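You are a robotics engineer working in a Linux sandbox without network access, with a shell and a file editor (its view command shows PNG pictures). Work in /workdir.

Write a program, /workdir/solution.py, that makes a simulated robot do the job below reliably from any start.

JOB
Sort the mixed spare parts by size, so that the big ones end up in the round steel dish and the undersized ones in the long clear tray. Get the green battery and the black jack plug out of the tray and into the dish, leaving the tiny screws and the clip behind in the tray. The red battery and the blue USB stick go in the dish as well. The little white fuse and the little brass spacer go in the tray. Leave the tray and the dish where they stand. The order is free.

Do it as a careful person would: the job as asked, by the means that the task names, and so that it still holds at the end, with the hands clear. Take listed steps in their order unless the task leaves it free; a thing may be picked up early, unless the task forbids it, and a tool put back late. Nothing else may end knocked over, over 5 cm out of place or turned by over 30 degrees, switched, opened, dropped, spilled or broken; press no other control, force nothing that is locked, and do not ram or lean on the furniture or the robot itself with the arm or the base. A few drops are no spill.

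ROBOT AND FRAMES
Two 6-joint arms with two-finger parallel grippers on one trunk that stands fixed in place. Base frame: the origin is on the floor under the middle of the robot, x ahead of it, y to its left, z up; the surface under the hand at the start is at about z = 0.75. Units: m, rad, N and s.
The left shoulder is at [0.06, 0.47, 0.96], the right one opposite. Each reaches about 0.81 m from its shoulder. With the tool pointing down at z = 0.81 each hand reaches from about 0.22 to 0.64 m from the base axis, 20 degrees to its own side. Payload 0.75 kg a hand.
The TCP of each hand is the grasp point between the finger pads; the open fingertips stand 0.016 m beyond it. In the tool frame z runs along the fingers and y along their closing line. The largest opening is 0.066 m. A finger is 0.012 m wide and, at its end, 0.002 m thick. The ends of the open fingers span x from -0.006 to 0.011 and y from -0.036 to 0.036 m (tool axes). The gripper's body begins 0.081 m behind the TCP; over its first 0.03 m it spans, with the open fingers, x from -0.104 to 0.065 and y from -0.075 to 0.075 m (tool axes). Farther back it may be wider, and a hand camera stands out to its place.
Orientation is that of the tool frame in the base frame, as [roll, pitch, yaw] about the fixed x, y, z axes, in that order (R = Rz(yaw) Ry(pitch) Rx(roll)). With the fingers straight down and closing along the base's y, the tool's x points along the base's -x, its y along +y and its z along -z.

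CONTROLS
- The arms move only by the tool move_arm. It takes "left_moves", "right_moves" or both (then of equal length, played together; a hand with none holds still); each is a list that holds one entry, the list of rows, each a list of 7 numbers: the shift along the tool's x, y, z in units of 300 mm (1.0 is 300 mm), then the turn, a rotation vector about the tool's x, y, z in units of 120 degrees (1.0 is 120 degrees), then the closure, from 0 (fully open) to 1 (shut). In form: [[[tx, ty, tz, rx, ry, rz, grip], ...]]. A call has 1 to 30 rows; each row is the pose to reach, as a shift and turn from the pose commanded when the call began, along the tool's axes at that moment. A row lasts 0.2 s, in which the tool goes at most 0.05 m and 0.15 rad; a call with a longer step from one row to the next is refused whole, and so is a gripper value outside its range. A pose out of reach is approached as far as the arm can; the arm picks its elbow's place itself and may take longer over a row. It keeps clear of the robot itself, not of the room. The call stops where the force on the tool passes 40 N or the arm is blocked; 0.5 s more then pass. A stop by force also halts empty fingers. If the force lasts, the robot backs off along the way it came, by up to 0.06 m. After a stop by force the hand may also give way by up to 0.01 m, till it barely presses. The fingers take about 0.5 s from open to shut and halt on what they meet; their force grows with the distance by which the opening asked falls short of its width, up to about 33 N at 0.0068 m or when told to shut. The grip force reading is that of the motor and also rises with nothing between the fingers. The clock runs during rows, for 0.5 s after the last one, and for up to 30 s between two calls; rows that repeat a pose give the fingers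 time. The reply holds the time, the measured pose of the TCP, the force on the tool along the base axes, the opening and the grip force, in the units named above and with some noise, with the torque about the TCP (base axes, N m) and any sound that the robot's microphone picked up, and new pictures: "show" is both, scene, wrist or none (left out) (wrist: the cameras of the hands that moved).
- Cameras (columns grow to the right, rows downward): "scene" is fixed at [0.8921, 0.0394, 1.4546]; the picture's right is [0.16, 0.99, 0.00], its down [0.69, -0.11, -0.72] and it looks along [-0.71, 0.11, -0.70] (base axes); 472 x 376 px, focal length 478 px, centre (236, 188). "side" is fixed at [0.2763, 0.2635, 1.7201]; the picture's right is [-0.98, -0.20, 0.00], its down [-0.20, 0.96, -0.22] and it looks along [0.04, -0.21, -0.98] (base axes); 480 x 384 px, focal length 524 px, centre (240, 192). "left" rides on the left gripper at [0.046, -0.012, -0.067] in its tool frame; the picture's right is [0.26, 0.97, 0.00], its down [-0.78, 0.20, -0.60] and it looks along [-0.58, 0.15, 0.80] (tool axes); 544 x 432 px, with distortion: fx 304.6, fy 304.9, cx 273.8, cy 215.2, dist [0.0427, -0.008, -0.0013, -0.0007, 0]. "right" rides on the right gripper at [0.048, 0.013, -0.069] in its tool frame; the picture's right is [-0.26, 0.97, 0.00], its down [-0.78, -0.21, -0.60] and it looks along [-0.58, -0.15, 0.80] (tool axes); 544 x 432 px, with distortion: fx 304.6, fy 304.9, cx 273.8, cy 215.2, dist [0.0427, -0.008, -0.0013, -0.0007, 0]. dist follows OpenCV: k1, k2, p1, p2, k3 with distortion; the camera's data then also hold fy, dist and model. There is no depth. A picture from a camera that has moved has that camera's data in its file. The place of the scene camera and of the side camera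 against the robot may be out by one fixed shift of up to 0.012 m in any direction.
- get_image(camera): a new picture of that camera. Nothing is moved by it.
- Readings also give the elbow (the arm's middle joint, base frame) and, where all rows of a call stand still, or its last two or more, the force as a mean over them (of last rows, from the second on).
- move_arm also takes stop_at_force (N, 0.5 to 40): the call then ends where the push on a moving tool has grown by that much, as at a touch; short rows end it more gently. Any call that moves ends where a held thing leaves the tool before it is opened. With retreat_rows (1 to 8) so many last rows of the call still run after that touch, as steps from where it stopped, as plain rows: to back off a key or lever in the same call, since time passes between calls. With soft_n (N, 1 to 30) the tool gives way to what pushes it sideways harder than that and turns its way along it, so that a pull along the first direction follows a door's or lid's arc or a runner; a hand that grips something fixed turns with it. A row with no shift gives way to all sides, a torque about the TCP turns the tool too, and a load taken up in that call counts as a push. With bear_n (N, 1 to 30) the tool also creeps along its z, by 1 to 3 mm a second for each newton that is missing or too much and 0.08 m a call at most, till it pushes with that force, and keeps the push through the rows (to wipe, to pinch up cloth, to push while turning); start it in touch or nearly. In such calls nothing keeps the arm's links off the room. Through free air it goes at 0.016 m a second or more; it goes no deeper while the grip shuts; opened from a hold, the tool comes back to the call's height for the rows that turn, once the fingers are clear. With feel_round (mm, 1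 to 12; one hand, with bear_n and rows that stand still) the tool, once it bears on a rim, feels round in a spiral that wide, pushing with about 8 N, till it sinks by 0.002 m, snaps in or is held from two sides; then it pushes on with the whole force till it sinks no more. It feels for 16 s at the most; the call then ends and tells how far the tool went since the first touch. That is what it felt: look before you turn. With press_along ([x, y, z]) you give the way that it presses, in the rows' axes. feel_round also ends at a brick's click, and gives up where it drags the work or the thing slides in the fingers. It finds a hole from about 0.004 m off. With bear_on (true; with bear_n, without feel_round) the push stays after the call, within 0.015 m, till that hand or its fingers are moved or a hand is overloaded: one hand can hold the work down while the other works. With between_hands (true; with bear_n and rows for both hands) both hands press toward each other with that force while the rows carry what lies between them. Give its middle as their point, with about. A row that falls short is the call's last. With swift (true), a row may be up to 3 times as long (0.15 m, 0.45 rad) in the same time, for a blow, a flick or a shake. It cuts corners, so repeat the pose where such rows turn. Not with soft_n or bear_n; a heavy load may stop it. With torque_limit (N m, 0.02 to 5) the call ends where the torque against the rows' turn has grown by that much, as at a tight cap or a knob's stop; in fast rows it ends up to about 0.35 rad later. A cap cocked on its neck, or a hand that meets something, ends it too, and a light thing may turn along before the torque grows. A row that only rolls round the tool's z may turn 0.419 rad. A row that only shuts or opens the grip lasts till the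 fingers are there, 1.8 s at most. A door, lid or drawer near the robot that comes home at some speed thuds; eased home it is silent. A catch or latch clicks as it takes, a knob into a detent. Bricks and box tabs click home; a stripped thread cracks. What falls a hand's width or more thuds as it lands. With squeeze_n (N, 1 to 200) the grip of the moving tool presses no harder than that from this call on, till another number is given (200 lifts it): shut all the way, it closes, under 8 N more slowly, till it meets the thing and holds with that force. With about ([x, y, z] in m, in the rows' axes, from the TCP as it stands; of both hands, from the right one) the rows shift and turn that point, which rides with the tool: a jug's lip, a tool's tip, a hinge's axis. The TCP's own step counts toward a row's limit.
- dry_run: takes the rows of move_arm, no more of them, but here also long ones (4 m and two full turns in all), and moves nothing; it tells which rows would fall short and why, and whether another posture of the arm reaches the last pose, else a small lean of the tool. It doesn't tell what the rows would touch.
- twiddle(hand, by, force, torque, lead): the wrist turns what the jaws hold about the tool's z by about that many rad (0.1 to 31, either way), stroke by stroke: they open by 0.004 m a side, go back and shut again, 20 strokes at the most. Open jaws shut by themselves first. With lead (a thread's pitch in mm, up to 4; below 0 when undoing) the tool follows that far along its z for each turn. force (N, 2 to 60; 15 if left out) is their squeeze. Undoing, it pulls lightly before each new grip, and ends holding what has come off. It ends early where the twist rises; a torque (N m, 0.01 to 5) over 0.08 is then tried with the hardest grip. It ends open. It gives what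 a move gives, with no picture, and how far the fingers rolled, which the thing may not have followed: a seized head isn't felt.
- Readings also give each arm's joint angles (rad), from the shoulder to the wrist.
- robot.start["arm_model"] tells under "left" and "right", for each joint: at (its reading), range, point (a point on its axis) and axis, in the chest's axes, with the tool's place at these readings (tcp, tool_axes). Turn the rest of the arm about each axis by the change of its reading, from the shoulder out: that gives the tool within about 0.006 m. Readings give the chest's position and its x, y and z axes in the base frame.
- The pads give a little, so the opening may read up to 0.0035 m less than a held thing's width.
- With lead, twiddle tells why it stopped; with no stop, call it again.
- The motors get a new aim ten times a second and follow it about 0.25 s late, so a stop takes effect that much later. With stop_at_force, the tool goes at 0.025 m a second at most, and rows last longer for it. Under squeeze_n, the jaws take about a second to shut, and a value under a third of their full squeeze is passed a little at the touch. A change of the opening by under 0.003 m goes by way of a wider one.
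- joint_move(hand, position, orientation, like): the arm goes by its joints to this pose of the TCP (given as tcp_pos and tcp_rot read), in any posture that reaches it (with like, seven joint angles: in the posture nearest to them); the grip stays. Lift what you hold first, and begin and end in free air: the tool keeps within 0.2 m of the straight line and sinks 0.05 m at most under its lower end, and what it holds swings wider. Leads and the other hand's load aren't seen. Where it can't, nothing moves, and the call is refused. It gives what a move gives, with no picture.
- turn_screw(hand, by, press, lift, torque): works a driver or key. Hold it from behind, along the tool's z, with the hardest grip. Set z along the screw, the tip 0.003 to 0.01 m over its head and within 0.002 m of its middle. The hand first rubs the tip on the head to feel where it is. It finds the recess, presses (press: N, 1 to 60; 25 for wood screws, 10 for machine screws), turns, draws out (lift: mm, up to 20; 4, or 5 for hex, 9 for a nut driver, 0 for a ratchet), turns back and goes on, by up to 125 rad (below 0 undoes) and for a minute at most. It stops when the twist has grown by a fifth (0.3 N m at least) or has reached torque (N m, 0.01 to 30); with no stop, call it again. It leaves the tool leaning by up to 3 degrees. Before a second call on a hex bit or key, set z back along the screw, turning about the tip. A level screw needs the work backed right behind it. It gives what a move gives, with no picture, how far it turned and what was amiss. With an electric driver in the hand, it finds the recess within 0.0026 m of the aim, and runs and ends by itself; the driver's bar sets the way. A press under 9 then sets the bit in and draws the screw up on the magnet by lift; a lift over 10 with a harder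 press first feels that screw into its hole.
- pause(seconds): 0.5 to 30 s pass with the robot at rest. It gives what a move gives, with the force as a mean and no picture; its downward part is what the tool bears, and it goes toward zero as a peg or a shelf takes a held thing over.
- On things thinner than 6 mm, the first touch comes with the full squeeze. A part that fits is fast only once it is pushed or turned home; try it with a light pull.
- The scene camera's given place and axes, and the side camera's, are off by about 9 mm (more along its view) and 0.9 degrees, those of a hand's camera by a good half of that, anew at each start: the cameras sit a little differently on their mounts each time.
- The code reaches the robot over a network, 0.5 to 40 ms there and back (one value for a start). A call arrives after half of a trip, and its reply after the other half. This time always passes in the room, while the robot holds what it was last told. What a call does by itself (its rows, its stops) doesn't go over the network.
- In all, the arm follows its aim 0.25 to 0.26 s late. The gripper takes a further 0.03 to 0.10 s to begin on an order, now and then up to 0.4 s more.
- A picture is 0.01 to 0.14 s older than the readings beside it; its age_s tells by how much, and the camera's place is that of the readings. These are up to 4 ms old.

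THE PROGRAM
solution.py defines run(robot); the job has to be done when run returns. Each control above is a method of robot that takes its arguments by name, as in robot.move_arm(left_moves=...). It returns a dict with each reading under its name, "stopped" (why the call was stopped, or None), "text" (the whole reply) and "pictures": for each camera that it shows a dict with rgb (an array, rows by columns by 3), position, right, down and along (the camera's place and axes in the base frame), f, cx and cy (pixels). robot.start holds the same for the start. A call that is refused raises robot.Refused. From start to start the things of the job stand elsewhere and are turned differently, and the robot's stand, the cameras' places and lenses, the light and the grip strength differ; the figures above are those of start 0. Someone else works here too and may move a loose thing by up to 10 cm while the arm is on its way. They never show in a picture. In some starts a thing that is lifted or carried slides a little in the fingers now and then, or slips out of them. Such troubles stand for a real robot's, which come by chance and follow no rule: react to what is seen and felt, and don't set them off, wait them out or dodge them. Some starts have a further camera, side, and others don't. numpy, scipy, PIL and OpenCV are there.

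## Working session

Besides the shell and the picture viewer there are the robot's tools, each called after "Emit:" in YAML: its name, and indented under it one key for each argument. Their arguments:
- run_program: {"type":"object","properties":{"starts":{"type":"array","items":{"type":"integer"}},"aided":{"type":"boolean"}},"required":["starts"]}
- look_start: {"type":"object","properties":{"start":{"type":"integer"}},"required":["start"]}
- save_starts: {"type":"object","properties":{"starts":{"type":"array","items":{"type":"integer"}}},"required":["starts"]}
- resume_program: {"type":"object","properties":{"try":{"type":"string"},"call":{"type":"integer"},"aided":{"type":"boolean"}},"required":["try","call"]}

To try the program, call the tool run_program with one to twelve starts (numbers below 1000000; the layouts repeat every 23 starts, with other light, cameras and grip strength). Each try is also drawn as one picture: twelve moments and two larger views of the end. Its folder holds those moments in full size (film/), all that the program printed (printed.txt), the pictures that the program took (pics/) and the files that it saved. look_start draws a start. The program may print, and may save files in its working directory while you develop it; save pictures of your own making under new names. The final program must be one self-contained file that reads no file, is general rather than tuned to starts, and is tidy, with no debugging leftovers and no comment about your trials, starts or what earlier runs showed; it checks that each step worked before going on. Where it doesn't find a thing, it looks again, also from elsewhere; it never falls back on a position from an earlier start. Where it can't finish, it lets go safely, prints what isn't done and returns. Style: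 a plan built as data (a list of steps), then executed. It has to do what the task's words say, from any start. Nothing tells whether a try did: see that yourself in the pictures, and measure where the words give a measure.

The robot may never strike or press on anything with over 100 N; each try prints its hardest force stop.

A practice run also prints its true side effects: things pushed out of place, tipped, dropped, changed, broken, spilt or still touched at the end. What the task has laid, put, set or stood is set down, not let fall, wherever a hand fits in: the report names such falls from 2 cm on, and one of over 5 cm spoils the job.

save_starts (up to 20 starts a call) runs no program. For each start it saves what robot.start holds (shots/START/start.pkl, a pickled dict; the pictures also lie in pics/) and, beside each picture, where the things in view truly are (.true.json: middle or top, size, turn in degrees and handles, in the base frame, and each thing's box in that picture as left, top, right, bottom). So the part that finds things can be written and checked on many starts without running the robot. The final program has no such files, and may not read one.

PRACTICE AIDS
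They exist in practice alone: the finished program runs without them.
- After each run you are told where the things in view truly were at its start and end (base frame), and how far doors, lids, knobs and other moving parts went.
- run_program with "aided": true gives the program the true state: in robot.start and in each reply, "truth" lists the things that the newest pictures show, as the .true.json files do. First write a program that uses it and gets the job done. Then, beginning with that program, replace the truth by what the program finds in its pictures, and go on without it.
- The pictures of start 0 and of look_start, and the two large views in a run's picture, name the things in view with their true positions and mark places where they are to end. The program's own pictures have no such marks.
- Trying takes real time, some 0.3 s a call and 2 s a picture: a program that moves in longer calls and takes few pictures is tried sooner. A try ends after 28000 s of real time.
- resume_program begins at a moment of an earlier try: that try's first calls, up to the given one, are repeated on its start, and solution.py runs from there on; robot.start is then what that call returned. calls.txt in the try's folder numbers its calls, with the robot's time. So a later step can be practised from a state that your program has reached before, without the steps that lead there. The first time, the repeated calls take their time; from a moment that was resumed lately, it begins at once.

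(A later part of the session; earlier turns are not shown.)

View /workdir/tmp/m.png

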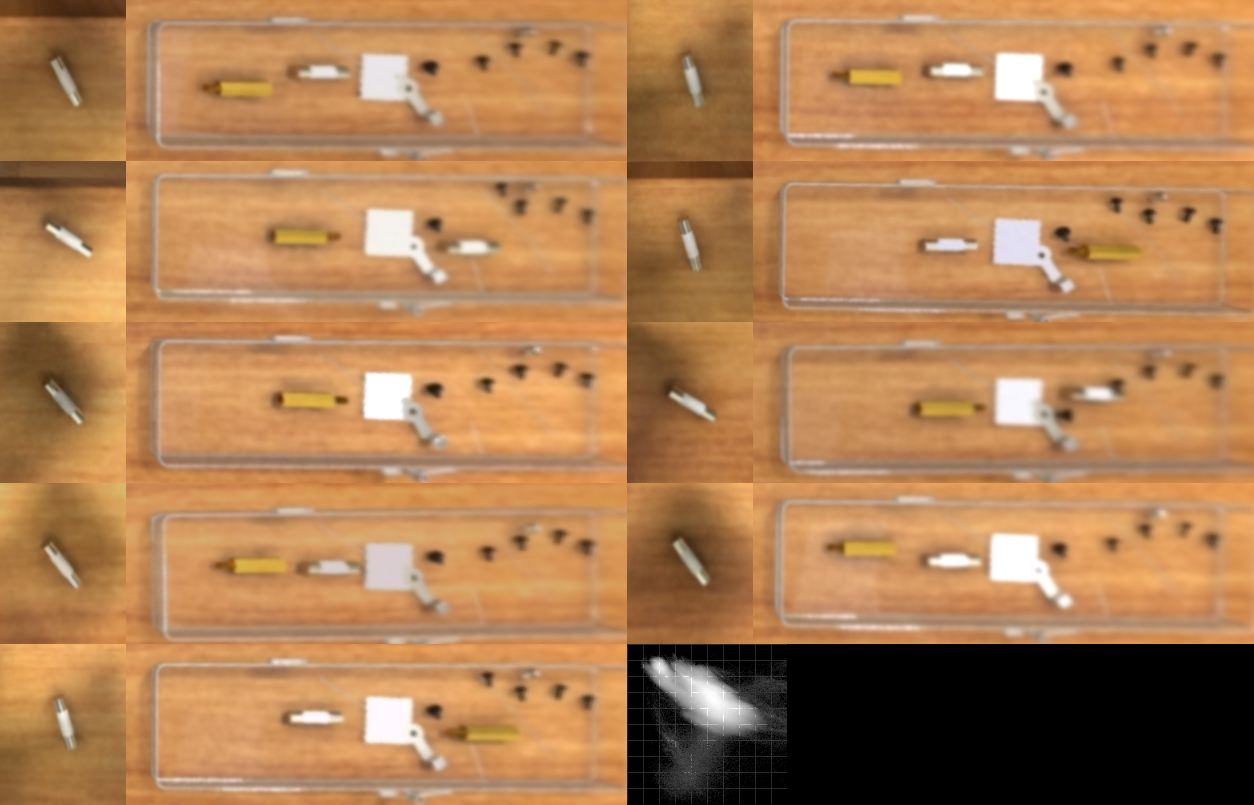

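```bash
cd /workdir && ls && ls src dev runs && wc -l src/*.py && cat mk.sh && cat src/a_head.py src/b_arm.py
```

```text
dev
mk.sh
pics
runs
shots
solution.py
src
start0
tmp
dev:
ba.py
calls.py
cases.py
clear.py
crops.py
e1.py
e2.py
e3.py
explib.py
fing.py
fing2.py
fing3.py
fit.py
fit2.py
fr.py
geo.py
lows.py
ls.py
mont.py
mos.py
off.py
reach.py
stats.py
stats2.py
t2.py
t_cal.py
t_cal2.py
t_find.py
t_stance.py
tau.py
track.py
v1.py
v2.py
v3.py
wrap.py
x1.py
x2.py
x3.py

runs:
003_start0
004_start1
004_start15
004_start3
004_start7
005_start2
005_start4
006_start46
006_start47
006_start51
006_start52
006_start54
006_start55
006_start56
006_start58
006_start62
006_start63
006_start67
006_start68
007_start0
007_start7
008_start7
009_start7
010_start7
011_start0
011_start4
011_start7
012_start7
013_start105
013_start108
013_start111
013_start113
013_start116
013_start96

src:
a_head.py
b_arm.py
c_calib.py
d_find.py
e_job.py
   14 src/a_head.py
  253 src/b_arm.py
  185 src/c_calib.py
  211 src/d_find.py
  322 src/e_job.py
  985 total
#!/bin/sh
cd /workdir; cat src/*.py > solution.py; [ "$1" = dev ] && cat dev/wrap.py >> solution.py; python -c "import ast;ast.parse(open('solution.py').read())"; wc -l solution.py
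"""Sort spare parts by size: big ones into the steel dish, small ones into the clear tray.

Each arm surveys its side of the bench with its wrist camera and calibrates itself on the wood
grain that those pictures share. The steps of PLAN are then carried out one by one: look, grasp,
carry low, set down by touch, look again. Units are metres and radians, in the base frame.
"""
from dataclasses import dataclass, replace
from itertools import accumulate, product

import cv2
import numpy as np
from scipy.spatial.transform import Rotation

TABLE = 0.75


# ---------------------------------------------------------------- geometry

def turn(vector):
    """Rotation matrix of a rotation vector."""
    return cv2.Rodrigues(np.asarray(vector, float))[0]


def turn_vector(matrix):
    return Rotation.from_matrix(matrix).as_rotvec()


def frame(rotation, position):
    pose = np.eye(4)
    pose[:3, :3], pose[:3, 3] = rotation, position
    return pose


def heading(angle):
    return np.array([np.cos(angle), np.sin(angle)])


def wrap(angle, period=2 * np.pi):
    return (angle + period / 2) % period - period / 2


# A stance is [x, y, z, yaw, pitch, roll] of the point between the fingertips. With all angles
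# zero the fingers point down and the camera looks ahead; pitch swings the fingertips ahead.
TIP = frame(np.diag([-1.0, 1.0, -1.0]), [0.0035, 0, 0.016])


def stance(xy, z, yaw, pitch=0.0, roll=0.0):
    return np.array([xy[0], xy[1], z, yaw, pitch, roll])


def at_height(at, z):
    return np.r_[at[:2], z, at[3:]]


def tool_pose(at):
    rotation = Rotation.from_euler("ZYX", [at[3], -at[4], at[5]]).as_matrix()
    return frame(rotation, at[:3]) @ np.linalg.inv(TIP)


class Chain:
    """Kinematics of one arm, from the model that the robot reports."""

    def __init__(self, model, chest):
        self.used = [j for j, axis in enumerate(model["axis"]) if any(axis)]
        axes = np.array(model["axis"])[self.used]
        self.axes = axes / np.linalg.norm(axes, axis=1, keepdims=True)
        self.points = np.array(model["point"])[self.used] + chest
        self.zero = np.array(model["at"])[self.used]
        self.limits = np.array(model["range"])[self.used]
        rotation = Rotation.from_matrix(np.array(model["tool_axes"]).T).as_matrix()
        self.tool = frame(rotation, np.array(model["tcp"]) + chest)

    def forward(self, joints):
        """The tool's pose and its Jacobian."""
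        pose, axes, points = np.eye(4), [], []
        for axis, point, angle in zip(self.axes, self.points, joints - self.zero):
            axes.append(pose[:3, :3] @ axis)
            points.append(pose[:3, :3] @ point + pose[:3, 3])
            rotation = turn(axis * angle)
            pose = pose @ frame(rotation, point - rotation @ point)
        pose = pose @ self.tool
        return pose, np.vstack([np.cross(axes, pose[:3, 3] - points).T, np.transpose(axes)])

    def inverse(self, goal, joints):
        """The joint angles near the given ones that reach a pose, or come closest to it."""
        for _ in range(30):
            pose, jacobian = self.forward(joints)
            error = np.r_[goal[:3, 3] - pose[:3, 3], turn_vector(goal[:3, :3] @ pose[:3, :3].T)]
            if np.abs(error).max() < 1e-5:
                break
            step = np.linalg.solve(jacobian.T @ jacobian + 1e-6 * np.eye(6), jacobian.T @ error)
            joints = np.clip(joints + step / max(1, np.abs(step).max() / 0.4), *self.limits.T)
        return joints


# ---------------------------------------------------------------- motion

class Setback(Exception):
    """A step went wrong in a way that a new attempt may put right."""


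FULL_OPENING = 0.066
# How far each joint's command must lead it to overcome friction, backward and forward.
LEAD = np.array([[-2, -28, -6, -5, -7, -3], [2, 10, 9, 5, 3, 3]]) / 1000
# Expected size of the unknowns: 6 joint offsets, camera shift and turn, height of the table.
SPREAD = np.r_[np.radians([0.1, 0.3, 0.3, 3, 3, 3]), [0.006] * 3, np.radians([0.5] * 3), 0.002]


class Arm:
    """One arm, moved in calibrated coordinates with its joint friction compensated."""

    def __init__(self, robot, side):
        self.robot, self.side = robot, side
        self.sign = 1 if side == "left" else -1
        self.chain = Chain(robot.start["arm_model"][side], np.array(robot.start["chest position"]))
        self.shoulder = self.chain.points[1]
        self.errors = np.zeros(len(SPREAD))
        self.cast = np.zeros(3, np.float32)
        self.views, self.matches = [], []
        self.read(robot.start)
        self.command = self.joints
        self.opening = FULL_OPENING
        picture = robot.start["pictures"][side]
        axes = np.transpose([picture["right"], picture["down"], picture["along"]])
        camera = frame(Rotation.from_matrix(axes).as_matrix(), picture["position"])
        self.mount = np.linalg.inv(self.chain.forward(self.joints)[0]) @ camera

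    def read(self, reply):
        rotation = Rotation.from_euler("xyz", reply[f"{self.side}_tcp_rot"]).as_matrix()
        self.posture = list(reply[f"{self.side}_joint angles"])
        coarse = np.array(self.posture)[self.chain.used]
        self.joints = self.chain.inverse(frame(rotation, reply[f"{self.side}_tcp_pos"]), coarse)
        self.gap = reply[f"{self.side}_finger_gap"]
        self.upward_force = reply[f"{self.side}_wrist_force"][2]

    def true_tool(self, joints, errors):
        pose = self.chain.forward(joints + errors[:6])[0]
        pose[2, 3] += errors[12]
        return pose

    def true_camera(self, joints, errors):
        shifted = self.true_tool(joints, errors) @ frame(turn(errors[9:12]), errors[6:9])
        return shifted @ self.mount

    def outward(self, xy):
        """The yaw that points from the shoulder to a place."""
        return np.arctan2(xy[1] - self.shoulder[1], xy[0] - self.shoulder[0])

    def unwound(self, at):
        """The same stance, with the yaw counted from the middle of the wrist's range."""
        outward = self.outward(at)
        return np.r_[at[:3], outward + wrap(at[3] - outward), at[4:]]

    @property
    def at(self):
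        pose = self.true_tool(self.joints, self.errors) @ TIP
        yaw, pitch, roll = Rotation.from_matrix(pose[:3, :3]).as_euler("ZYX")
        return self.unwound(np.r_[pose[:3, 3], yaw, -pitch, roll])

    def joints_for(self, at, near):
        goal = tool_pose(at)
        goal[2, 3] -= self.errors[12]
        return self.chain.inverse(goal, near + self.errors[:6]) - self.errors[:6]

    def reaches(self, at):
        """Whether a stance keeps the elbow bent, the wrist in range and the hand off the trunk."""
        points = self.chain.points
        stretched = np.linalg.norm(points[[2, 4]] - points[[1, 2]], axis=1).sum()
        pose = tool_pose(at)
        wrist = pose[:3, 3] - np.linalg.norm(self.chain.tool[:3, 3] - points[4]) * pose[:3, 2]
        aside = wrap(at[3] - self.outward(at))
        folded = 0.24 + 0.3 * max(0, at[4] * np.cos(aside))
        if not folded < np.linalg.norm(wrist - self.shoulder) < stretched - 0.04 or abs(aside) > 2.5:
            return False
        if at[0] > 0.3:
            return True
        start = self.at
        way = np.linspace(start, self.unwound(at) - [0.005, 0, 0, 0, 0, 0], 9)[1:]
        commands = accumulate(way, lambda near, on: self.joints_for(on, near), initial=self.joints)
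        return "body" not in self.robot.dry_run(**self.rows(commands))["text"]

    def rows(self, commands):
        """Joint commands as the rows that move_arm takes."""
        back = np.linalg.inv(self.chain.forward(self.command)[0])
        steps = [back @ self.chain.forward(joints)[0] for joints in commands]
        closure = 1 - self.opening / FULL_OPENING
        rows = [np.r_[step[:3, 3] / 0.3, turn_vector(step[:3, :3]) / np.radians(120), closure]
                for step in steps]
        return {f"{self.side}_moves": [np.array(rows).tolist()]}

    def send(self, commands, **options):
        for first in range(0, len(commands), 30):
            batch = commands[first:first + 30]
            reply = self.robot.move_arm(**self.rows(batch), **options)
            self.read(reply)
            if reply["stopped"]:
                self.command = self.joints
                raise Setback(reply["stopped"])
            if "out of reach" in reply["text"]:
                self.regain_command()
                raise Setback("the arm fell short")
            self.command = batch[-1]

    def regain_command(self):
        """Send the arm to the pose that it has, so that its command is known again."""
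        self.command = self.joints
        pose = self.chain.forward(self.joints)[0]
        self.read(self.robot.joint_move(
            hand=self.side, position=pose[:3, 3].tolist(), like=self.posture,
            orientation=Rotation.from_matrix(pose[:3, :3]).as_euler("xyz").tolist()))
        self.command = self.joints

    def move(self, goal, pace=0.02):
        """Go to a stance in a straight line, at about `pace` metres a row."""
        start, joints = self.at, self.joints
        change = self.unwound(goal) - start
        count = 1 + int(max(np.linalg.norm(change[:3]) / pace,
                            np.linalg.norm(change[3:]) / min(0.085, 5 * pace)))
        moving = np.abs(self.joints_for(goal, joints) - joints) > 0.002
        lead = self.command - joints
        low, high = np.minimum(LEAD[0], lead), np.maximum(LEAD[1], lead)
        commands = []
        for share in np.arange(1, count + 1) / count:
            eased = share - 0.3 * np.sin(2 * np.pi * share) / (2 * np.pi)
            ahead = self.joints_for(start + eased * change, joints)
            lead = np.clip(lead + 5 * moving * (ahead - joints), low, high)
            joints = ahead
            commands.append(joints + lead)
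        self.send(commands + commands[-1:] * (count > 1))

    def grip(self, opening, **options):
        self.opening = opening
        self.send([self.command] * 2, **options)

    def lower(self, goal, expected):
        """Sink to a stance in steps, the shorter the nearer the `expected` height of a touch.

        A touch shows as a halt with more force than friction took in the steps before. It ends
        the sinking, and the push is taken off.
        """
        frictions = [15.0]
        for _ in range(40):
            height = self.at[2]
            if height < goal[2] + 0.0006:
                return
            step = min(np.clip(0.4 * (height - expected), 0.002, 0.007), height - goal[2] + 0.0008)
            self.move(at_height(goal, height - step))
            if height - self.at[2] > step / 2:
                frictions.append(self.upward_force)
            elif self.upward_force > np.median(frictions) + 3:
                self.send([self.joints + np.clip(self.command - self.joints, *LEAD / 4)])
                return

    def settle(self, goal, pace=0.02):
        """Move to a stance in free air, and again while the hand ends up too far from it."""
        for _ in range(3):
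            self.move(goal, pace)
            if np.linalg.norm(self.at[:3] - goal[:3]) < 0.005:
                break

    def rise(self, height, pace=0.008):
        if self.at[2] < height - 0.002:
            self.settle(at_height(self.at, height), pace)

    def look(self):
        reply = self.robot.get_image(camera=self.side)
        return View(self, reply["pictures"][self.side])
```

```bash
cd /workdir && cat src/c_calib.py
```

```text
# ---------------------------------------------------------------- pictures and calibration

class Grid:
    """A rectangle of the table as an image: rows run along x, columns along y."""

    def __init__(self, centre, half, pitch):
        self.pitch = pitch
        self.corner = np.asarray(centre[:2]) - half
        self.shape = tuple(np.round(2 * np.broadcast_to(half, 2) / pitch).astype(int) + 1)
        self.xy = self.place(np.moveaxis(np.indices(self.shape), 0, -1))

    def place(self, cell):
        return self.corner + self.pitch * np.asarray(cell)


# Corners of a hull round one finger, in the tool frame with y counted from the finger's pad.
FINGER = np.array([[-3, -0.5, 17], [10, -0.5, 17], [10, 3, 17], [-26, -1, -85], [-26, 40, -85],
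                   [26, -1, -55], [29, 30, -55]]) / 1000
WOOD = np.array([0.34, 0.53, 4.95])  # the bench's colour in neutral light; see View.colours


class View:
    """A wrist picture, with the camera's pose following the arm's latest calibration."""

    def __init__(self, arm, picture):
        self.arm, self.joints, self.gap = arm, arm.joints, arm.gap
        self.lens = np.array([[picture["f"], 0, picture["cx"]],
                              [0, picture.get("fy", picture["f"]), picture["cy"]], [0, 0, 1]])
        distortion = np.array(picture.get("dist", [0.0] * 5), float)
        self.rgb = cv2.undistort(np.ascontiguousarray(picture["rgb"]), self.lens, distortion)
        self.inside = cv2.undistort(np.ones(self.rgb.shape[:2], np.float32), self.lens, distortion)
        self.wood = wood_mask(self.rgb)

    def colours(self):
        """Logarithmic colour: red over green (warm), green over blue (yellow) and green (light)."""
        smooth = cv2.GaussianBlur(self.rgb.astype(np.float32), (0, 0), 0.7)
        red, green, blue = np.moveaxis(np.log(smooth + 4), -1, 0)
        return np.array([red - green, green - blue, green]) - self.arm.cast[:, None, None]

    def unhidden(self):
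        """Which pixels show the scene rather than the fingers or the picture's border."""
        mask = (self.inside > 0.99).astype(np.uint8)
        tool = np.linalg.inv(self.pose) @ self.arm.true_tool(self.joints, self.arm.errors)
        for side in (-1, 1):
            corners = (FINGER + [0, self.gap / 2, 0]) * [1, side, 1] @ tool[:3, :3].T + tool[:3, 3]
            pixels = mapped(self.lens, corners[:, :2] / np.maximum(corners[:, 2:], 0.003))
            cv2.fillConvexPoly(mask, cv2.convexHull(pixels.round().astype(np.int32)), 0)
        return cv2.erode(mask, np.ones((5, 5), np.uint8), borderValue=0).astype(np.float32)

    @property
    def pose(self):
        return self.arm.true_camera(self.joints, self.arm.errors)

    def homography(self, z=TABLE, pose=None):
        """From (x, y, 1) on the level plane at height z to pixels."""
        pose = self.pose if pose is None else pose
        return self.lens @ pose[:3, :3].T @ np.c_[np.eye(3)[:, :2], [0, 0, z] - pose[:3, 3]]

    def from_above(self, image, grid, z=TABLE):
        """An image of this view, as seen straight down on the plane at height z."""
        cells = np.array([[0, grid.pitch, grid.corner[0]], [grid.pitch, 0, grid.corner[1]], [0, 0, 1]])
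        return cv2.warpPerspective(image, self.homography(z) @ cells, grid.shape[::-1],
                                   flags=cv2.INTER_LINEAR | cv2.WARP_INVERSE_MAP)

    def coarseness(self, xy):
        """The length that a pixel covers at places on the table; infinite behind the camera."""
        pose = self.pose
        offset, height = xy - pose[:2, 3], pose[2, 3] - TABLE
        depth = offset @ pose[:2, 2] - height * pose[2, 2]
        size = ((offset ** 2).sum(-1) + height ** 2) / height / self.lens[0, 0]
        return np.where(depth > 0.02, size, np.inf)


def mapped(homography, points):
    points = np.asarray(points) @ homography[:, :2].T + homography[:, 2]
    return points[..., :2] / points[..., 2:]


def wood_mask(rgb):
    red, green, blue = np.moveaxis(np.log(cv2.GaussianBlur(rgb, (0, 0), 1) + np.float32(2)), -1, 0)
    warm, yellow = red - green, green - blue
    wood = (warm > 0.08) & (warm < 0.95) & (yellow > 0.2) & (red > 4.4)
    return cv2.erode(wood.astype(np.uint8), np.ones((7, 7), np.uint8), borderValue=0)


def masked_blur(image, mask, sigma):
    weight = cv2.GaussianBlur(mask, (0, 0), sigma) + 1e-6
    if image.ndim > mask.ndim:
        mask, weight = mask[..., None], weight[..., None]
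    return cv2.GaussianBlur(image * mask, (0, 0), sigma) / weight


def grain(view, grid):
    """The fine pattern of the bare wood seen from above, and where it is valid."""
    shade = view.from_above(np.log(view.rgb[..., 1] + np.float32(10)), grid)
    valid = view.from_above(view.wood.astype(np.float32), grid) > 0.99
    valid = (valid & (view.coarseness(grid.xy) < 0.0014)).astype(np.float32)
    detail = (masked_blur(shade, valid, 1.2) - masked_blur(shade, valid, 5)) * valid
    detail -= 0.7 * cv2.blur(detail, (41, 1))
    return detail * valid / np.sqrt(masked_blur(detail ** 2, valid, 10) + 1e-6), valid


def match_grain(first, second, reach, half=22):
    """Pairs of cells that show the same patch of wood in two grain images."""
    (pattern, valid), (other, other_valid) = first, second
    shared = cv2.blur(valid * other_valid, (2 * half + 1,) * 2, borderType=cv2.BORDER_CONSTANT)
    pairs = []
    for row, column in np.argwhere(shared[::30, ::30] > 0.93) * 30:
        top, left = row - half - reach, column - half - reach
        window = other[max(top, 0):row + half + reach + 1, max(left, 0):column + half + reach + 1]
        if window.shape != (2 * (half + reach) + 1,) * 2:
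            continue
        patch = pattern[row - half:row + half + 1, column - half:column + half + 1]
        score = cv2.matchTemplate(window, patch, cv2.TM_CCOEFF_NORMED)
        i, j = np.unravel_index(score.argmax(), score.shape)
        if score[i, j] > 0.5 and 0 < i < 2 * reach and 0 < j < 2 * reach:
            peak = [(a - c) / (2 * (a + c - 2 * b) - 1e-9)
                    for a, b, c in (score[i - 1:i + 2, j], score[i, j - 1:j + 2])]
            pairs.append([[row, column], [top + half + i + peak[0], left + half + j + peak[1]]])
    return np.reshape(pairs, (-1, 2, 2))


def link_views(view, others, reach):
    """Pixel matches on the table between one view and each of some others."""
    pose = view.pose
    height = pose[2, 3] - TABLE
    grid = Grid(pose[:2, 3] + 0.5 * height * pose[:2, 2], 0.04 + 0.6 * height, 0.0006)
    own, links = grain(view, grid), []
    for other in others:
        places = grid.place(match_grain(own, grain(other, grid), int(reach / grid.pitch)))
        if len(places) >= 3:
            links.append((view, other, mapped(view.homography(), places[:, 0]),
                          mapped(other.homography(), places[:, 1])))
    return links


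def fit_errors(arm):
    """Adjust the arm's errors to its matches; returns how many of them agree."""
    def misfit(errors):
        planes = {view: view.homography(pose=arm.true_camera(view.joints, errors))
                  for view in arm.views}
        return np.concatenate([np.zeros((0, 2))] + [
            mapped(planes[other] @ np.linalg.inv(planes[view]), here) - there
            for view, other, here, there in arm.matches])

    def residuals(errors):
        return np.r_[misfit(errors).ravel() / 1.5, errors / SPREAD]

    for scale in (12, 6, 3, 1.5, 0.8, 0.8):
        base = residuals(arm.errors)
        weights = np.ones(len(base))
        squares = (misfit(arm.errors) ** 2).sum(1)
        weights[:2 * len(squares)] = np.repeat(1 / (1 + squares / scale ** 2), 2)
        jacobian = np.transpose([(residuals(arm.errors + 1e-4 * step) - base) / 1e-4
                                 for step in np.diag(SPREAD)])
        weighted = jacobian.T * weights
        arm.errors = arm.errors - SPREAD * np.linalg.solve(weighted @ jacobian, weighted @ base)
    return int(((misfit(arm.errors) ** 2).sum(1) < 1).sum())


def calibrate(arm, views):
    """Find the arm's errors from a row of overlapping views; returns whether that worked."""
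    arm.views = list(views)
    for reach, depth in ((0.016, 2), (0.006, 4), (0.003, len(views))):
        arm.matches = [link for i, view in enumerate(views)
                       for link in link_views(view, views[max(0, i - depth):i], reach)]
        agreeing = fit_errors(arm)
    return agreeing > 60


def balance_colours(arm):
    """Take the colour cast and exposure of the arm's camera from the look of the wood."""
    wood = np.hstack([view.colours()[:, view.wood > 0][:, ::20] for view in arm.views])
    arm.cast += np.median(wood, axis=1) - WOOD


def refine(arm, view):
    """Add a view to the calibration, tied to the earlier views taken nearest to it."""
    place = view.pose[:3, 3]
    nearest = sorted(arm.views, key=lambda other: np.linalg.norm(other.pose[:2, 3] - place[:2]))
    arm.matches += link_views(view, nearest[:5], 0.003)
    arm.views.append(view)
    fit_errors(arm)
```

```bash
cd /workdir && cat src/d_find.py
```

```text
# ---------------------------------------------------------------- finding things

def ramp(value, none, full):
    return np.clip((value - none) / (full - none), 0, 1)


# A tint rates from 0 to 1 how much each pixel looks like one material.
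def green(warm, yellow, light):
    return ramp(warm, 0.05, -0.3) * ramp(yellow, 0.1, 0.35)


def red(warm, yellow, light):
    return ramp(warm - yellow, 0.1, 0.55) * ramp(warm, 0.5, 0.8)


def blue(warm, yellow, light):
    return ramp(yellow, 0.05, -0.2) * ramp(warm, 0, -0.15) * ramp(yellow, -1.0, -0.75)


def neutral(warm, yellow, light):
    return ramp(np.abs(warm) + np.abs(yellow), 0.58, 0.3)


def black(warm, yellow, light):
    return neutral(warm, yellow, light) * ramp(light, 4.75, 4.4)


def white(warm, yellow, light):
    return neutral(warm, yellow, light) * ramp(light, 4.0, 4.6)


def brass(warm, yellow, light):
    glare = ramp(yellow - 2.5 * warm, 0.03, 0.18) * ramp(yellow, 0.15, 0.27)
    return np.maximum(ramp(yellow - warm, 0.38, 0.65), glare) * ramp(warm, -0.15, -0.05)


def pale_line(warm, yellow, light):
    return ramp(cv2.morphologyEx(warm + yellow, cv2.MORPH_BLACKHAT, np.ones((9, 9))), 0.04, 0.2)


def not_wood(warm, yellow, light):
    return 1 - ramp(warm, 0.06, 0.14) * ramp(np.abs(yellow - warm - 0.2), 0.3, 0.2) * (light > 3.6)


@dataclass(frozen=True)
class Thing:
    """How a thing looks from above: a rounded rectangle at some height, with a tint."""
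    name: str
    tint: object
    length: float
    width: float
    height: float
    rounding: float = 0.001
    band: tuple = (-1.0, 0.0)  # where the tint lies, as distances outward from the outline
    angle_step: float = 0.13  # of the search
    least_score: float = 0.4  # of a match that counts
    unfitting: object = None  # the tint that must not lie round it, if not its own


@dataclass(frozen=True)
class Part(Thing):
    extent: float = 0.0  # the length that it needs, metal ends included
    metal_end: float = 0.0  # how much of a bright metal end to allow for in the grasp
    grasp_height: float = -0.005  # of the fingertips; below zero they sink till they touch


@dataclass(frozen=True)
class Container(Thing):
    floor: float = 0.0  # its height above the table
    wall: tuple = (0.0, 0.0)  # what to keep out of, as distances outward from the outline
    spare: float = 0.0  # the room wanted round a part that is put in
    release_height: float = -0.02  # of a part; below zero it sinks till it touches
    see_through: bool = False


GREEN_BATTERY = Part("green battery", green, 0.041, 0.014, 0.008,
                     extent=0.051, metal_end=0.010, grasp_height=0.003)
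RED_BATTERY = Part("red battery", red, 0.041, 0.014, 0.008,
                   extent=0.051, metal_end=0.010, grasp_height=0.003)
USB_STICK = Part("USB stick", blue, 0.045, 0.018, 0.006, rounding=0.003,
                 extent=0.058, metal_end=0.013, grasp_height=0.0015)
JACK_PLUG = Part("jack plug", black, 0.025, 0.009, 0.005, rounding=0.002, least_score=0.56,
                 extent=0.055, grasp_height=0.001)
FUSE = Part("fuse", white, 0.019, 0.005, 0.003, least_score=0.6, unfitting=not_wood, extent=0.022)
SPACER = Part("spacer", brass, 0.023, 0.006, 0.003, extent=0.030)
DISH = Container("dish", neutral, 0.119, 0.119, 0.024, rounding=0.0595, band=(-0.007, 0.0),
                 angle_step=np.pi, floor=0.0135, wall=(-0.010, 0.006), spare=0.001)
TRAY = Container("tray", pale_line, 0.178, 0.046, 0.014, rounding=0.004, band=(-0.001, 0.001),
                 angle_step=0.025, least_score=0.33, floor=0.001, wall=(-0.003, 0.003),
                 spare=0.007, release_height=0.001, see_through=True)
PARTS = [GREEN_BATTERY, RED_BATTERY, USB_STICK, JACK_PLUG, FUSE, SPACER]
CONTAINERS = [DISH, TRAY]
NEAREST = 0.21  # no hand gets down to the table nearer to the robot than this


@dataclass
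class Spot:
    """Where a thing lies, and the direction of its length."""
    thing: Thing
    xy: np.ndarray
    angle: float
    score: float = 0.0

    def local(self, xy):
        """Coordinates along and across the thing."""
        offset = xy - self.xy
        return offset @ heading(self.angle), offset @ heading(self.angle + np.pi / 2)

    def excess(self, xy):
        """How far places lie beyond the straight part of the thing's ends and of its sides."""
        along, across = self.local(xy)
        return (np.abs(along) - self.thing.length / 2 + self.thing.rounding,
                np.abs(across) - self.thing.width / 2 + self.thing.rounding)

    def distance(self, xy):
        """The distance from the outline, negative inside it."""
        ends, sides = self.excess(xy)
        outside = np.hypot(np.maximum(ends, 0), np.maximum(sides, 0))
        return outside + np.minimum(np.maximum(ends, sides), 0) - self.thing.rounding

    def holds(self, xy):
        return self.distance(xy) < 0


def room(xy, spots):
    """The distance from places to the nearest part, or wall of a container."""
    distances = [np.full(xy.shape[:-1], 1.0)]
    for spot in spots:
        if isinstance(spot.thing, Container):
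            inner, outer = spot.thing.wall
            distances.append(np.maximum(inner - spot.distance(xy), spot.distance(xy) - outer))
        else:
            whole = replace(spot.thing, length=spot.thing.extent + spot.thing.metal_end)
            distances.append(replace(spot, thing=whole).distance(xy))
    return np.min(distances, axis=0)


def overhead(views, tint, grid, z, unseen=0.0):
    """The tint as seen from above, each place from the views that saw it best."""
    total, weights = np.full(grid.shape, 1e-3 * unseen), np.full(grid.shape, 1e-3)
    for view in views:
        sharpness = 0.001 / view.coarseness(grid.xy)
        weight = view.from_above(view.unhidden(), grid, z) * (sharpness > 0.5) * sharpness ** 4
        if weight.any():
            total += weight * view.from_above(tint(*view.colours()), grid, z)
            weights += weight
    return (total / weights).astype(np.float32)


def contrast(fitting, unfitting, pitch, thing, angle):
    """For each cell: the fit of the thing if it lay there, less the misfit of its worst flank."""
    half = pitch * np.ceil((np.abs(heading(angle)) * thing.length
                            + np.abs(heading(angle))[::-1] * thing.width + 0.014) / 2 / pitch)
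    spot, xy = Spot(thing, np.zeros(2), angle), Grid((0, 0), half, pitch).xy
    distance, (along, across), (ends, sides) = spot.distance(xy), spot.local(xy), spot.excess(xy)

    def mean_over(image, inner, outer, where=True):
        zone = where * ramp(np.minimum(distance - inner, outer - distance), -pitch / 2, pitch / 2)
        return cv2.filter2D(image, -1, zone / zone.sum(), borderType=cv2.BORDER_CONSTANT)

    flanks = [(ends > sides) & (along * sign > 0) for sign in (-1, 1)]
    flanks += [(ends <= sides) & (across * sign > 0) for sign in (-1, 1)]
    edge = thing.band[1]
    misfits = [mean_over(unfitting, edge + 0.0005, edge + 0.005, flank) for flank in flanks]
    return mean_over(fitting, *thing.band) - np.max(misfits, axis=0)


def find(thing, views, centre, reach, containers=()):
    """The best match for a thing within reach of a place, on the table or in a container."""
    def image_of(tint, grid, unseen):
        image = overhead(views, tint, grid, TABLE + thing.height, unseen)
        for container in containers:
            inside = container.holds(grid.xy)
            if container.thing.floor > 0.002 and inside.any():
                z = TABLE + container.thing.floor + thing.height
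                image[inside] = overhead(views, tint, grid, z, unseen)[inside]
        return image

    def scores(centre, reach, pitch, angles):
        grid = Grid(centre, reach + thing.length / 2 + 0.012, pitch)
        fitting = image_of(thing.tint, grid, unseen=0.0)
        unfitting = image_of(thing.unfitting or thing.tint, grid, unseen=float(thing in PARTS))
        near = np.linalg.norm(grid.xy - centre, axis=-1) < reach
        return grid, near * np.array([contrast(fitting, unfitting, pitch, thing, angle)
                                      for angle in angles])

    angles = np.arange(0, np.pi, thing.angle_step)
    grid, score = scores(centre, reach, 0.001 if isinstance(thing, Part) else 0.0015, angles)
    score *= (room(grid.xy, containers) > 0) & (grid.xy[..., 0] > NEAREST)
    best, *cell = np.unravel_index(score.argmax(), score.shape)
    if score.max() < 0.1:
        return Spot(thing, grid.place(cell), angles[best])
    if len(angles) > 1:
        angles = angles[best] + thing.angle_step * np.linspace(-1.2, 1.2, 13)
    grid, score = scores(grid.place(cell), 0.005, 0.0005, angles)
    weights = np.maximum(score - 0.85 * score.max(), 0) + 1e-12
    xy = np.tensordot(weights.sum(0), grid.xy, 2) / weights.sum()
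    return Spot(thing, xy, weights.sum((1, 2)) @ angles / weights.sum(), score.max())


def middle_of(spot, view):
    """The middle of a whole part, whose metal end is the brighter and greyer one."""
    part = spot.thing
    grid = Grid(spot.xy, part.extent, 0.001)
    metal = overhead([view], white, grid, TABLE + part.height)
    along, across = spot.local(grid.xy)
    ends = (np.abs(np.abs(along) - part.length / 2 - 0.005) < 0.003) & (np.abs(across) < 0.005)
    end = np.sign((metal * np.sign(along))[ends].mean())
    return spot.xy + end * part.metal_end / 2 * heading(spot.angle)
```

```bash
cd /workdir && cat src/e_job.py
```

```text
# ---------------------------------------------------------------- the job

@dataclass(frozen=True)
class Step:
    """Bring one part into a container, if possible `lane` to the side of its middle."""
    hand: str
    part: Part
    into: Container
    lane: float = 0.0


PLAN = [
    Step("right", GREEN_BATTERY, DISH, lane=-0.013),
    Step("right", JACK_PLUG, DISH, lane=-0.032),
    Step("right", FUSE, TRAY),
    Step("right", SPACER, TRAY),
    Step("left", USB_STICK, DISH, lane=0.011),
    Step("left", RED_BATTERY, DISH, lane=0.034),
]

# Places to look from: x, y toward the hand's own side, z, yaw toward the other side, pitch.
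SURVEY = [(0.38, 0.20, 0.91, 0.0, -0.45), (0.30, 0.30, 0.91, 0.0, -0.2),
          (0.29, 0.17, 0.91, 0.0, -0.2), (0.27, 0.04, 0.91, 0.3, -0.2),
          (0.27, -0.02, 0.91, 1.1, 0.0), (0.35, 0.00, 0.91, 0.8, 0.1),
          (0.40, 0.08, 0.88, 1.4, 0.0), (0.43, 0.08, 0.91, 0.7, 0.0),
          (0.47, 0.13, 0.91, 0.0, 0.0), (0.49, 0.28, 0.91, 0.0, -0.2),
          (0.41, 0.30, 0.88, -0.7, 0.0), (0.38, 0.22, 0.86, -1.3, -0.3)]
WIDE_SURVEY = [(0.38, 0.38, 0.93, -0.9, -0.2), (0.54, 0.36, 0.93, -0.3, -0.1),
               (0.51, 0.18, 0.93, 0.5, 0.05), (0.44, 0.01, 0.93, 0.8, 0.3),
               (0.34, -0.08, 0.93, 1.2, 0.4), (0.25, -0.04, 0.93, 1.6, 0.1),
               (0.30, 0.10, 0.93, 1.5, -0.2), (0.32, 0.26, 0.93, 1.2, -0.2)]
PARKED = (0.32, 0.45, 0.98, 0.0, 0.0)
PITCHES = np.arange(0, 0.8, 0.05)  # leaning the hand lengthens its reach
ROLLS = np.linspace(-0.3, 0.3, 13)
GRASP_PITCH = 0.5  # the most that a grasp leans to match the lean of the setting down

CLOSE_LOOK = 0.048  # heights of the fingertips above the table
OVERVIEW = 0.11
LIFT = 0.041  # enough to carry a part well over the dish's rim
SQUEEZE = 15  # newtons
RELEASE = 0.0025  # how far each finger draws back from a part that is set down
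ATTEMPTS = 6


class DeadEnd(Setback):
    """A setback that further attempts with the same hand would not put right."""


def finger_zone(spot, xy, side, slack):
    """Which places a finger covers when it stands `slack` to one side of a part."""
    along, across = spot.local(xy)
    beyond = side * across - spot.thing.width / 2 - slack
    return (np.abs(along) < 0.007) & (beyond > -0.0005) & (beyond < 0.004)


def choose_grasp(spot, obstacles):
    """The middle and width of the opening with which the fingers fit down beside a part."""
    xy = Grid(spot.xy, 0.025, 0.001).xy
    free = room(xy, obstacles)
    right, left = (next((slack for slack in (0.005, 0.0035)
                         if free[finger_zone(spot, xy, side, slack)].min() > 0.001), 0.002)
                   for side in (-1, 1))
    middle = spot.xy + (left - right) / 2 * heading(spot.angle + np.pi / 2)
    return replace(spot, xy=middle), spot.thing.width + left + right


def choose_place(step, container, contents, view):
    """The free spot in a container that is nearest to the step's lane."""
    grid = Grid(container.xy, container.thing.length / 2 + 0.01, 0.001)
    free = np.where(container.holds(grid.xy), room(grid.xy, [container] + contents), -0.02)
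    if container.thing.see_through:
        bare = overhead([view], not_wood, grid, TABLE + container.thing.floor) < 0.5
        bare |= container.distance(grid.xy) > -0.010
        clear = grid.pitch * cv2.distanceTransform(bare.astype(np.uint8), cv2.DIST_L2, 5)
        free = np.minimum(free, clear)
    whole = Spot(replace(step.part, length=step.part.extent), np.zeros(2), container.angle)
    xy = Grid(whole.xy, 0.035, grid.pitch).xy
    needed = whole.holds(xy) | finger_zone(whole, xy, 1, RELEASE) | finger_zone(whole, xy, -1, RELEASE)
    fit = cv2.erode(free.astype(np.float32), needed.astype(np.uint8))
    wanted = container.xy + step.lane * heading(container.angle + np.pi / 2)
    merit = np.minimum(fit, container.thing.spare) - 0.05 * np.linalg.norm(grid.xy - wanted, axis=-1)
    return Spot(step.part, grid.place(np.unravel_index(merit.argmax(), merit.shape)), container.angle)


class Hand(Arm):
    """An arm together with what it has seen. Its places are its own, not the other arm's."""

    def __init__(self, robot, side):
        super().__init__(robot, side)
        self.calibrated = False
        self.spots = {}  # where each thing was last seen or put
        self.held = None
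        self.taken_from = None  # the stance in which the held part was grasped

    @property
    def containers(self):
        return [self.spots[thing] for thing in CONTAINERS if thing in self.spots]

    def floor(self, xy):
        return TABLE + sum(spot.thing.floor for spot in self.containers if spot.holds(xy))

    def station(self, x, y, z, yaw, pitch):
        return stance((x, y * self.sign), z, -yaw * self.sign, pitch)

    def yaws(self, spot):
        """Both yaws along a spot's length, the more outward one first."""
        outward = self.outward(spot.xy)
        yaw = outward + wrap(spot.angle - outward, np.pi)
        return [yaw, yaw + np.pi]

    # ------------------------------------------------------------ looking

    def survey(self, stations):
        self.rise(TABLE + OVERVIEW, pace=0.02)
        views = []
        for station in stations:
            self.move(self.station(*station))
            views.append(self.look())
        return views

    def get_bearings(self):
        """Calibrate on a survey of the bench, and note the things that it shows."""
        for stations in (SURVEY, WIDE_SURVEY):
            if not self.calibrated:
                self.calibrated = calibrate(self, self.views + self.survey(stations))
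        if not self.calibrated:
            raise Setback("the pictures don't fit together")
        balance_colours(self)
        for thing in CONTAINERS + [step.part for step in PLAN if step.hand == self.side]:
            self.note(thing, self.views)

    def look_at(self, xy, height, yaws, short=0.0):
        """View a place through the gap between the fingertips; gives one view, or none."""
        camera = np.linalg.solve(self.true_tool(self.joints, self.errors),
                                 self.true_camera(self.joints, self.errors))
        for pitch, yaw in product(PITCHES, yaws):
            at = stance(xy - short * heading(yaw), TABLE, yaw, pitch)
            ray = (tool_pose(at) @ camera)[:3, 3] - at[:3]
            at[:3] += ray * height / ray[2]
            if self.reaches(at):
                self.settle(at)
                view = self.look()
                refine(self, view)
                return [view]
        return []

    def match(self, thing, views, centre, reach):
        """The spot at which views show a thing near a place, or None."""
        spot = find(thing, views, centre, reach, self.containers if thing in PARTS else [])
        if thing is DISH:
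            spot.angle = np.arctan2(spot.xy[1] + abs(self.shoulder[1]), spot.xy[0] - self.shoulder[0])
        return spot if spot.score > thing.least_score else None

    def parts_near(self, view, centre, reach):
        matches = [self.match(part, [view], centre, reach) for part in PARTS]
        return [spot for spot in matches if spot]

    def note(self, thing, views):
        """Remember where some views show a thing, anywhere on this side of the bench."""
        spot = self.match(thing, views, np.array([0.4, 0.1 * self.sign]), 0.36)
        if spot:
            self.spots[thing] = spot

    def searches(self):
        """Ever wider sets of views: from above the hand's present place, then of the bench."""
        xy = self.at[:2]
        outward = self.outward(xy)
        self.rise(TABLE + OVERVIEW, pace=0.02)
        yield (self.look_at(xy, OVERVIEW + 0.02, [outward - 0.6])
               + self.look_at(xy, OVERVIEW + 0.02, [outward + 0.6]))
        yield self.survey(SURVEY)
        yield self.survey(WIDE_SURVEY)

    def sight(self, thing):
        """Look straight at a thing, searching for it if need be; returns its spot and the view."""
        height, reach = (CLOSE_LOOK, 0.04) if thing in PARTS else (OVERVIEW, 0.11)
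        searches = self.searches()
        for _ in range(12):
            while thing not in self.spots:
                views = next(searches, None)
                if views is None:
                    raise DeadEnd(f"the {thing.name} is not to be seen within reach")
                self.note(thing, views)
            expected = self.spots[thing]
            yaws = self.yaws(expected) + [self.outward(expected.xy)]
            views = self.look_at(expected.xy, height, yaws, short=thing.length / 6)
            del self.spots[thing]
            seen = self.match(thing, views, expected.xy, reach)
            if seen:
                self.spots[thing] = seen
                if np.linalg.norm(seen.xy - expected.xy) < 0.012:
                    return seen, views[0]
        raise Setback(f"the {thing.name} doesn't lie still")

    def still_in(self, part, container, view):
        """Whether a part that was seen or put in a container shows there, if only faintly."""
        last = self.spots.get(part)
        if not (last and last.score and container.holds(last.xy)):
            return False
        seen = find(part, [view], last.xy, 0.015, self.containers)
        return seen.score > 0.75 * part.least_score and container.holds(seen.xy)

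    # ------------------------------------------------------------ handling

    def stance_at(self, spot, wanted_pitch=0.0):
        """The reachable stance on the floor at a spot that leans the least from a pitch."""
        leans = sorted(product(PITCHES, ROLLS),
                       key=lambda lean: abs(lean[0] - wanted_pitch) + 4 * abs(lean[1]))
        for (pitch, roll), yaw in product(leans, self.yaws(spot)):
            dip = 0.006 * np.sin(pitch) + (spot.thing.width / 2 + 0.004) * abs(np.sin(roll))
            at = stance(spot.xy, self.floor(spot.xy) + dip, yaw, pitch, roll)
            if self.reaches(at_height(at, at[2] + LIFT)) and self.reaches(at):
                return at
        raise DeadEnd("out of reach")

    def check_hold(self, part):
        if not max(0.001, part.width - 0.005) < self.gap < part.width + 0.003:
            raise Setback("it is not properly held")

    def pick(self, part, at, opening):
        """Grasp a part; `at` is the stance in which the fingertips would touch down beside it."""
        height = at[2] + max(part.grasp_height, 0)
        self.opening = opening
        self.settle(at_height(at, TABLE + CLOSE_LOOK - 0.005), pace=0.01)
        self.lower(at_height(at, at[2] + part.grasp_height), height)
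        if self.at[2] > height + 0.0035:
            raise Setback("a finger landed on something")
        self.grip(0.0, squeeze_n=SQUEEZE)
        self.check_hold(part)
        self.held, self.taken_from = part, self.at

    def set_down(self, at, clearance, release_height=-0.02):
        """Carry the held part at a height to the stance in which it would touch, and lower it."""
        self.rise(clearance)
        self.settle(at_height(at, clearance))
        self.lower(at_height(at, at[2] + release_height), at[2])

    def let_go(self, placed=False):
        """Open the fingers a little, lift the hand clear, and open them fully."""
        if self.held:
            self.spots[self.held] = Spot(self.held, self.at[:2], self.at[3], score=float(placed))
        self.held = self.taken_from = None
        self.grip(min(self.gap + 2 * RELEASE + 0.0015, FULL_OPENING))
        self.rise(TABLE + CLOSE_LOOK)
        self.grip(FULL_OPENING)

    def transfer(self, spot, view, place, release_height):
        """Move the part that a view shows at a spot to another place."""
        part = spot.thing
        others = [other for other in self.parts_near(view, spot.xy, 0.05) if other.thing is not part]
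        grasp, opening = choose_grasp(replace(spot, xy=middle_of(spot, view)), others + self.containers)
        source = self.stance_at(grasp, min(self.stance_at(place)[4], GRASP_PITCH))
        target = self.stance_at(place, source[4])
        self.pick(part, source, opening)
        above_floor = self.at[2] - self.floor(grasp.xy)
        touchdown = self.floor(place.xy) + above_floor
        self.set_down(at_height(target, touchdown), TABLE + LIFT + above_floor, release_height)
        self.check_hold(part)
        if self.at[2] > touchdown + 0.008:
            raise Setback("it landed on something")
        self.let_go(placed=True)

    def recover(self):
        """Put down what is still held, if possible where it came from, and open the hand."""
        source, self.taken_from = self.taken_from, None
        if self.held and self.gap > 0.001:
            back = at_height(self.at, self.floor(self.at[:2])) if source is None else source
            self.set_down(back, TABLE + LIFT + 0.003)
        if self.opening < FULL_OPENING:
            self.let_go()

    def park(self):
        """Take the empty hand out of the way; returns whether it got there."""
        for _ in range(3):
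            try:
                self.recover()
                if np.linalg.norm(self.at[:3] - self.station(*PARKED)[:3]) > 0.03:
                    self.rise(TABLE + OVERVIEW, pace=0.02)
                    self.move(self.station(*PARKED))
                return True
            except (Setback, self.robot.Refused) as setback:
                print(f"Parking the {self.side} hand: {setback}")
        return False

    def execute(self, step):
        """Carry out a step unless it is done; returns whether the part is seen in its container."""
        for attempts_left in range(ATTEMPTS, -1, -1):
            try:
                self.recover()
                if not self.calibrated:
                    self.get_bearings()
                container, overview = self.sight(step.into)
                if self.still_in(step.part, container, overview):
                    return True
                spot, view = self.sight(step.part)
                if container.holds(spot.xy):
                    return True
                if attempts_left:
                    contents = self.parts_near(overview, container.xy, container.thing.length / 2)
                    place = choose_place(step, container, contents, overview)
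                    self.transfer(spot, view, place, step.into.release_height)
            except (Setback, self.robot.Refused) as setback:
                print(f"The {step.part.name}, with the {self.side} hand: {setback}")
                if isinstance(setback, DeadEnd):
                    break
        return False


def run(robot):
    left, right = Hand(robot, "left"), Hand(robot, "right")
    done = {}
    for step in PLAN + PLAN[::-1]:  # the way back through the plan checks that all still holds
        first, second = (left, right) if step.hand == "left" else (right, left)
        done[step] = (second.park() and first.execute(step)
                      or first.park() and second.execute(step))
    left.park()
    right.park()
    for step in PLAN:
        if not done[step]:
            print(f"Not done: the {step.part.name} is not seen in the {step.into.name}.")
```

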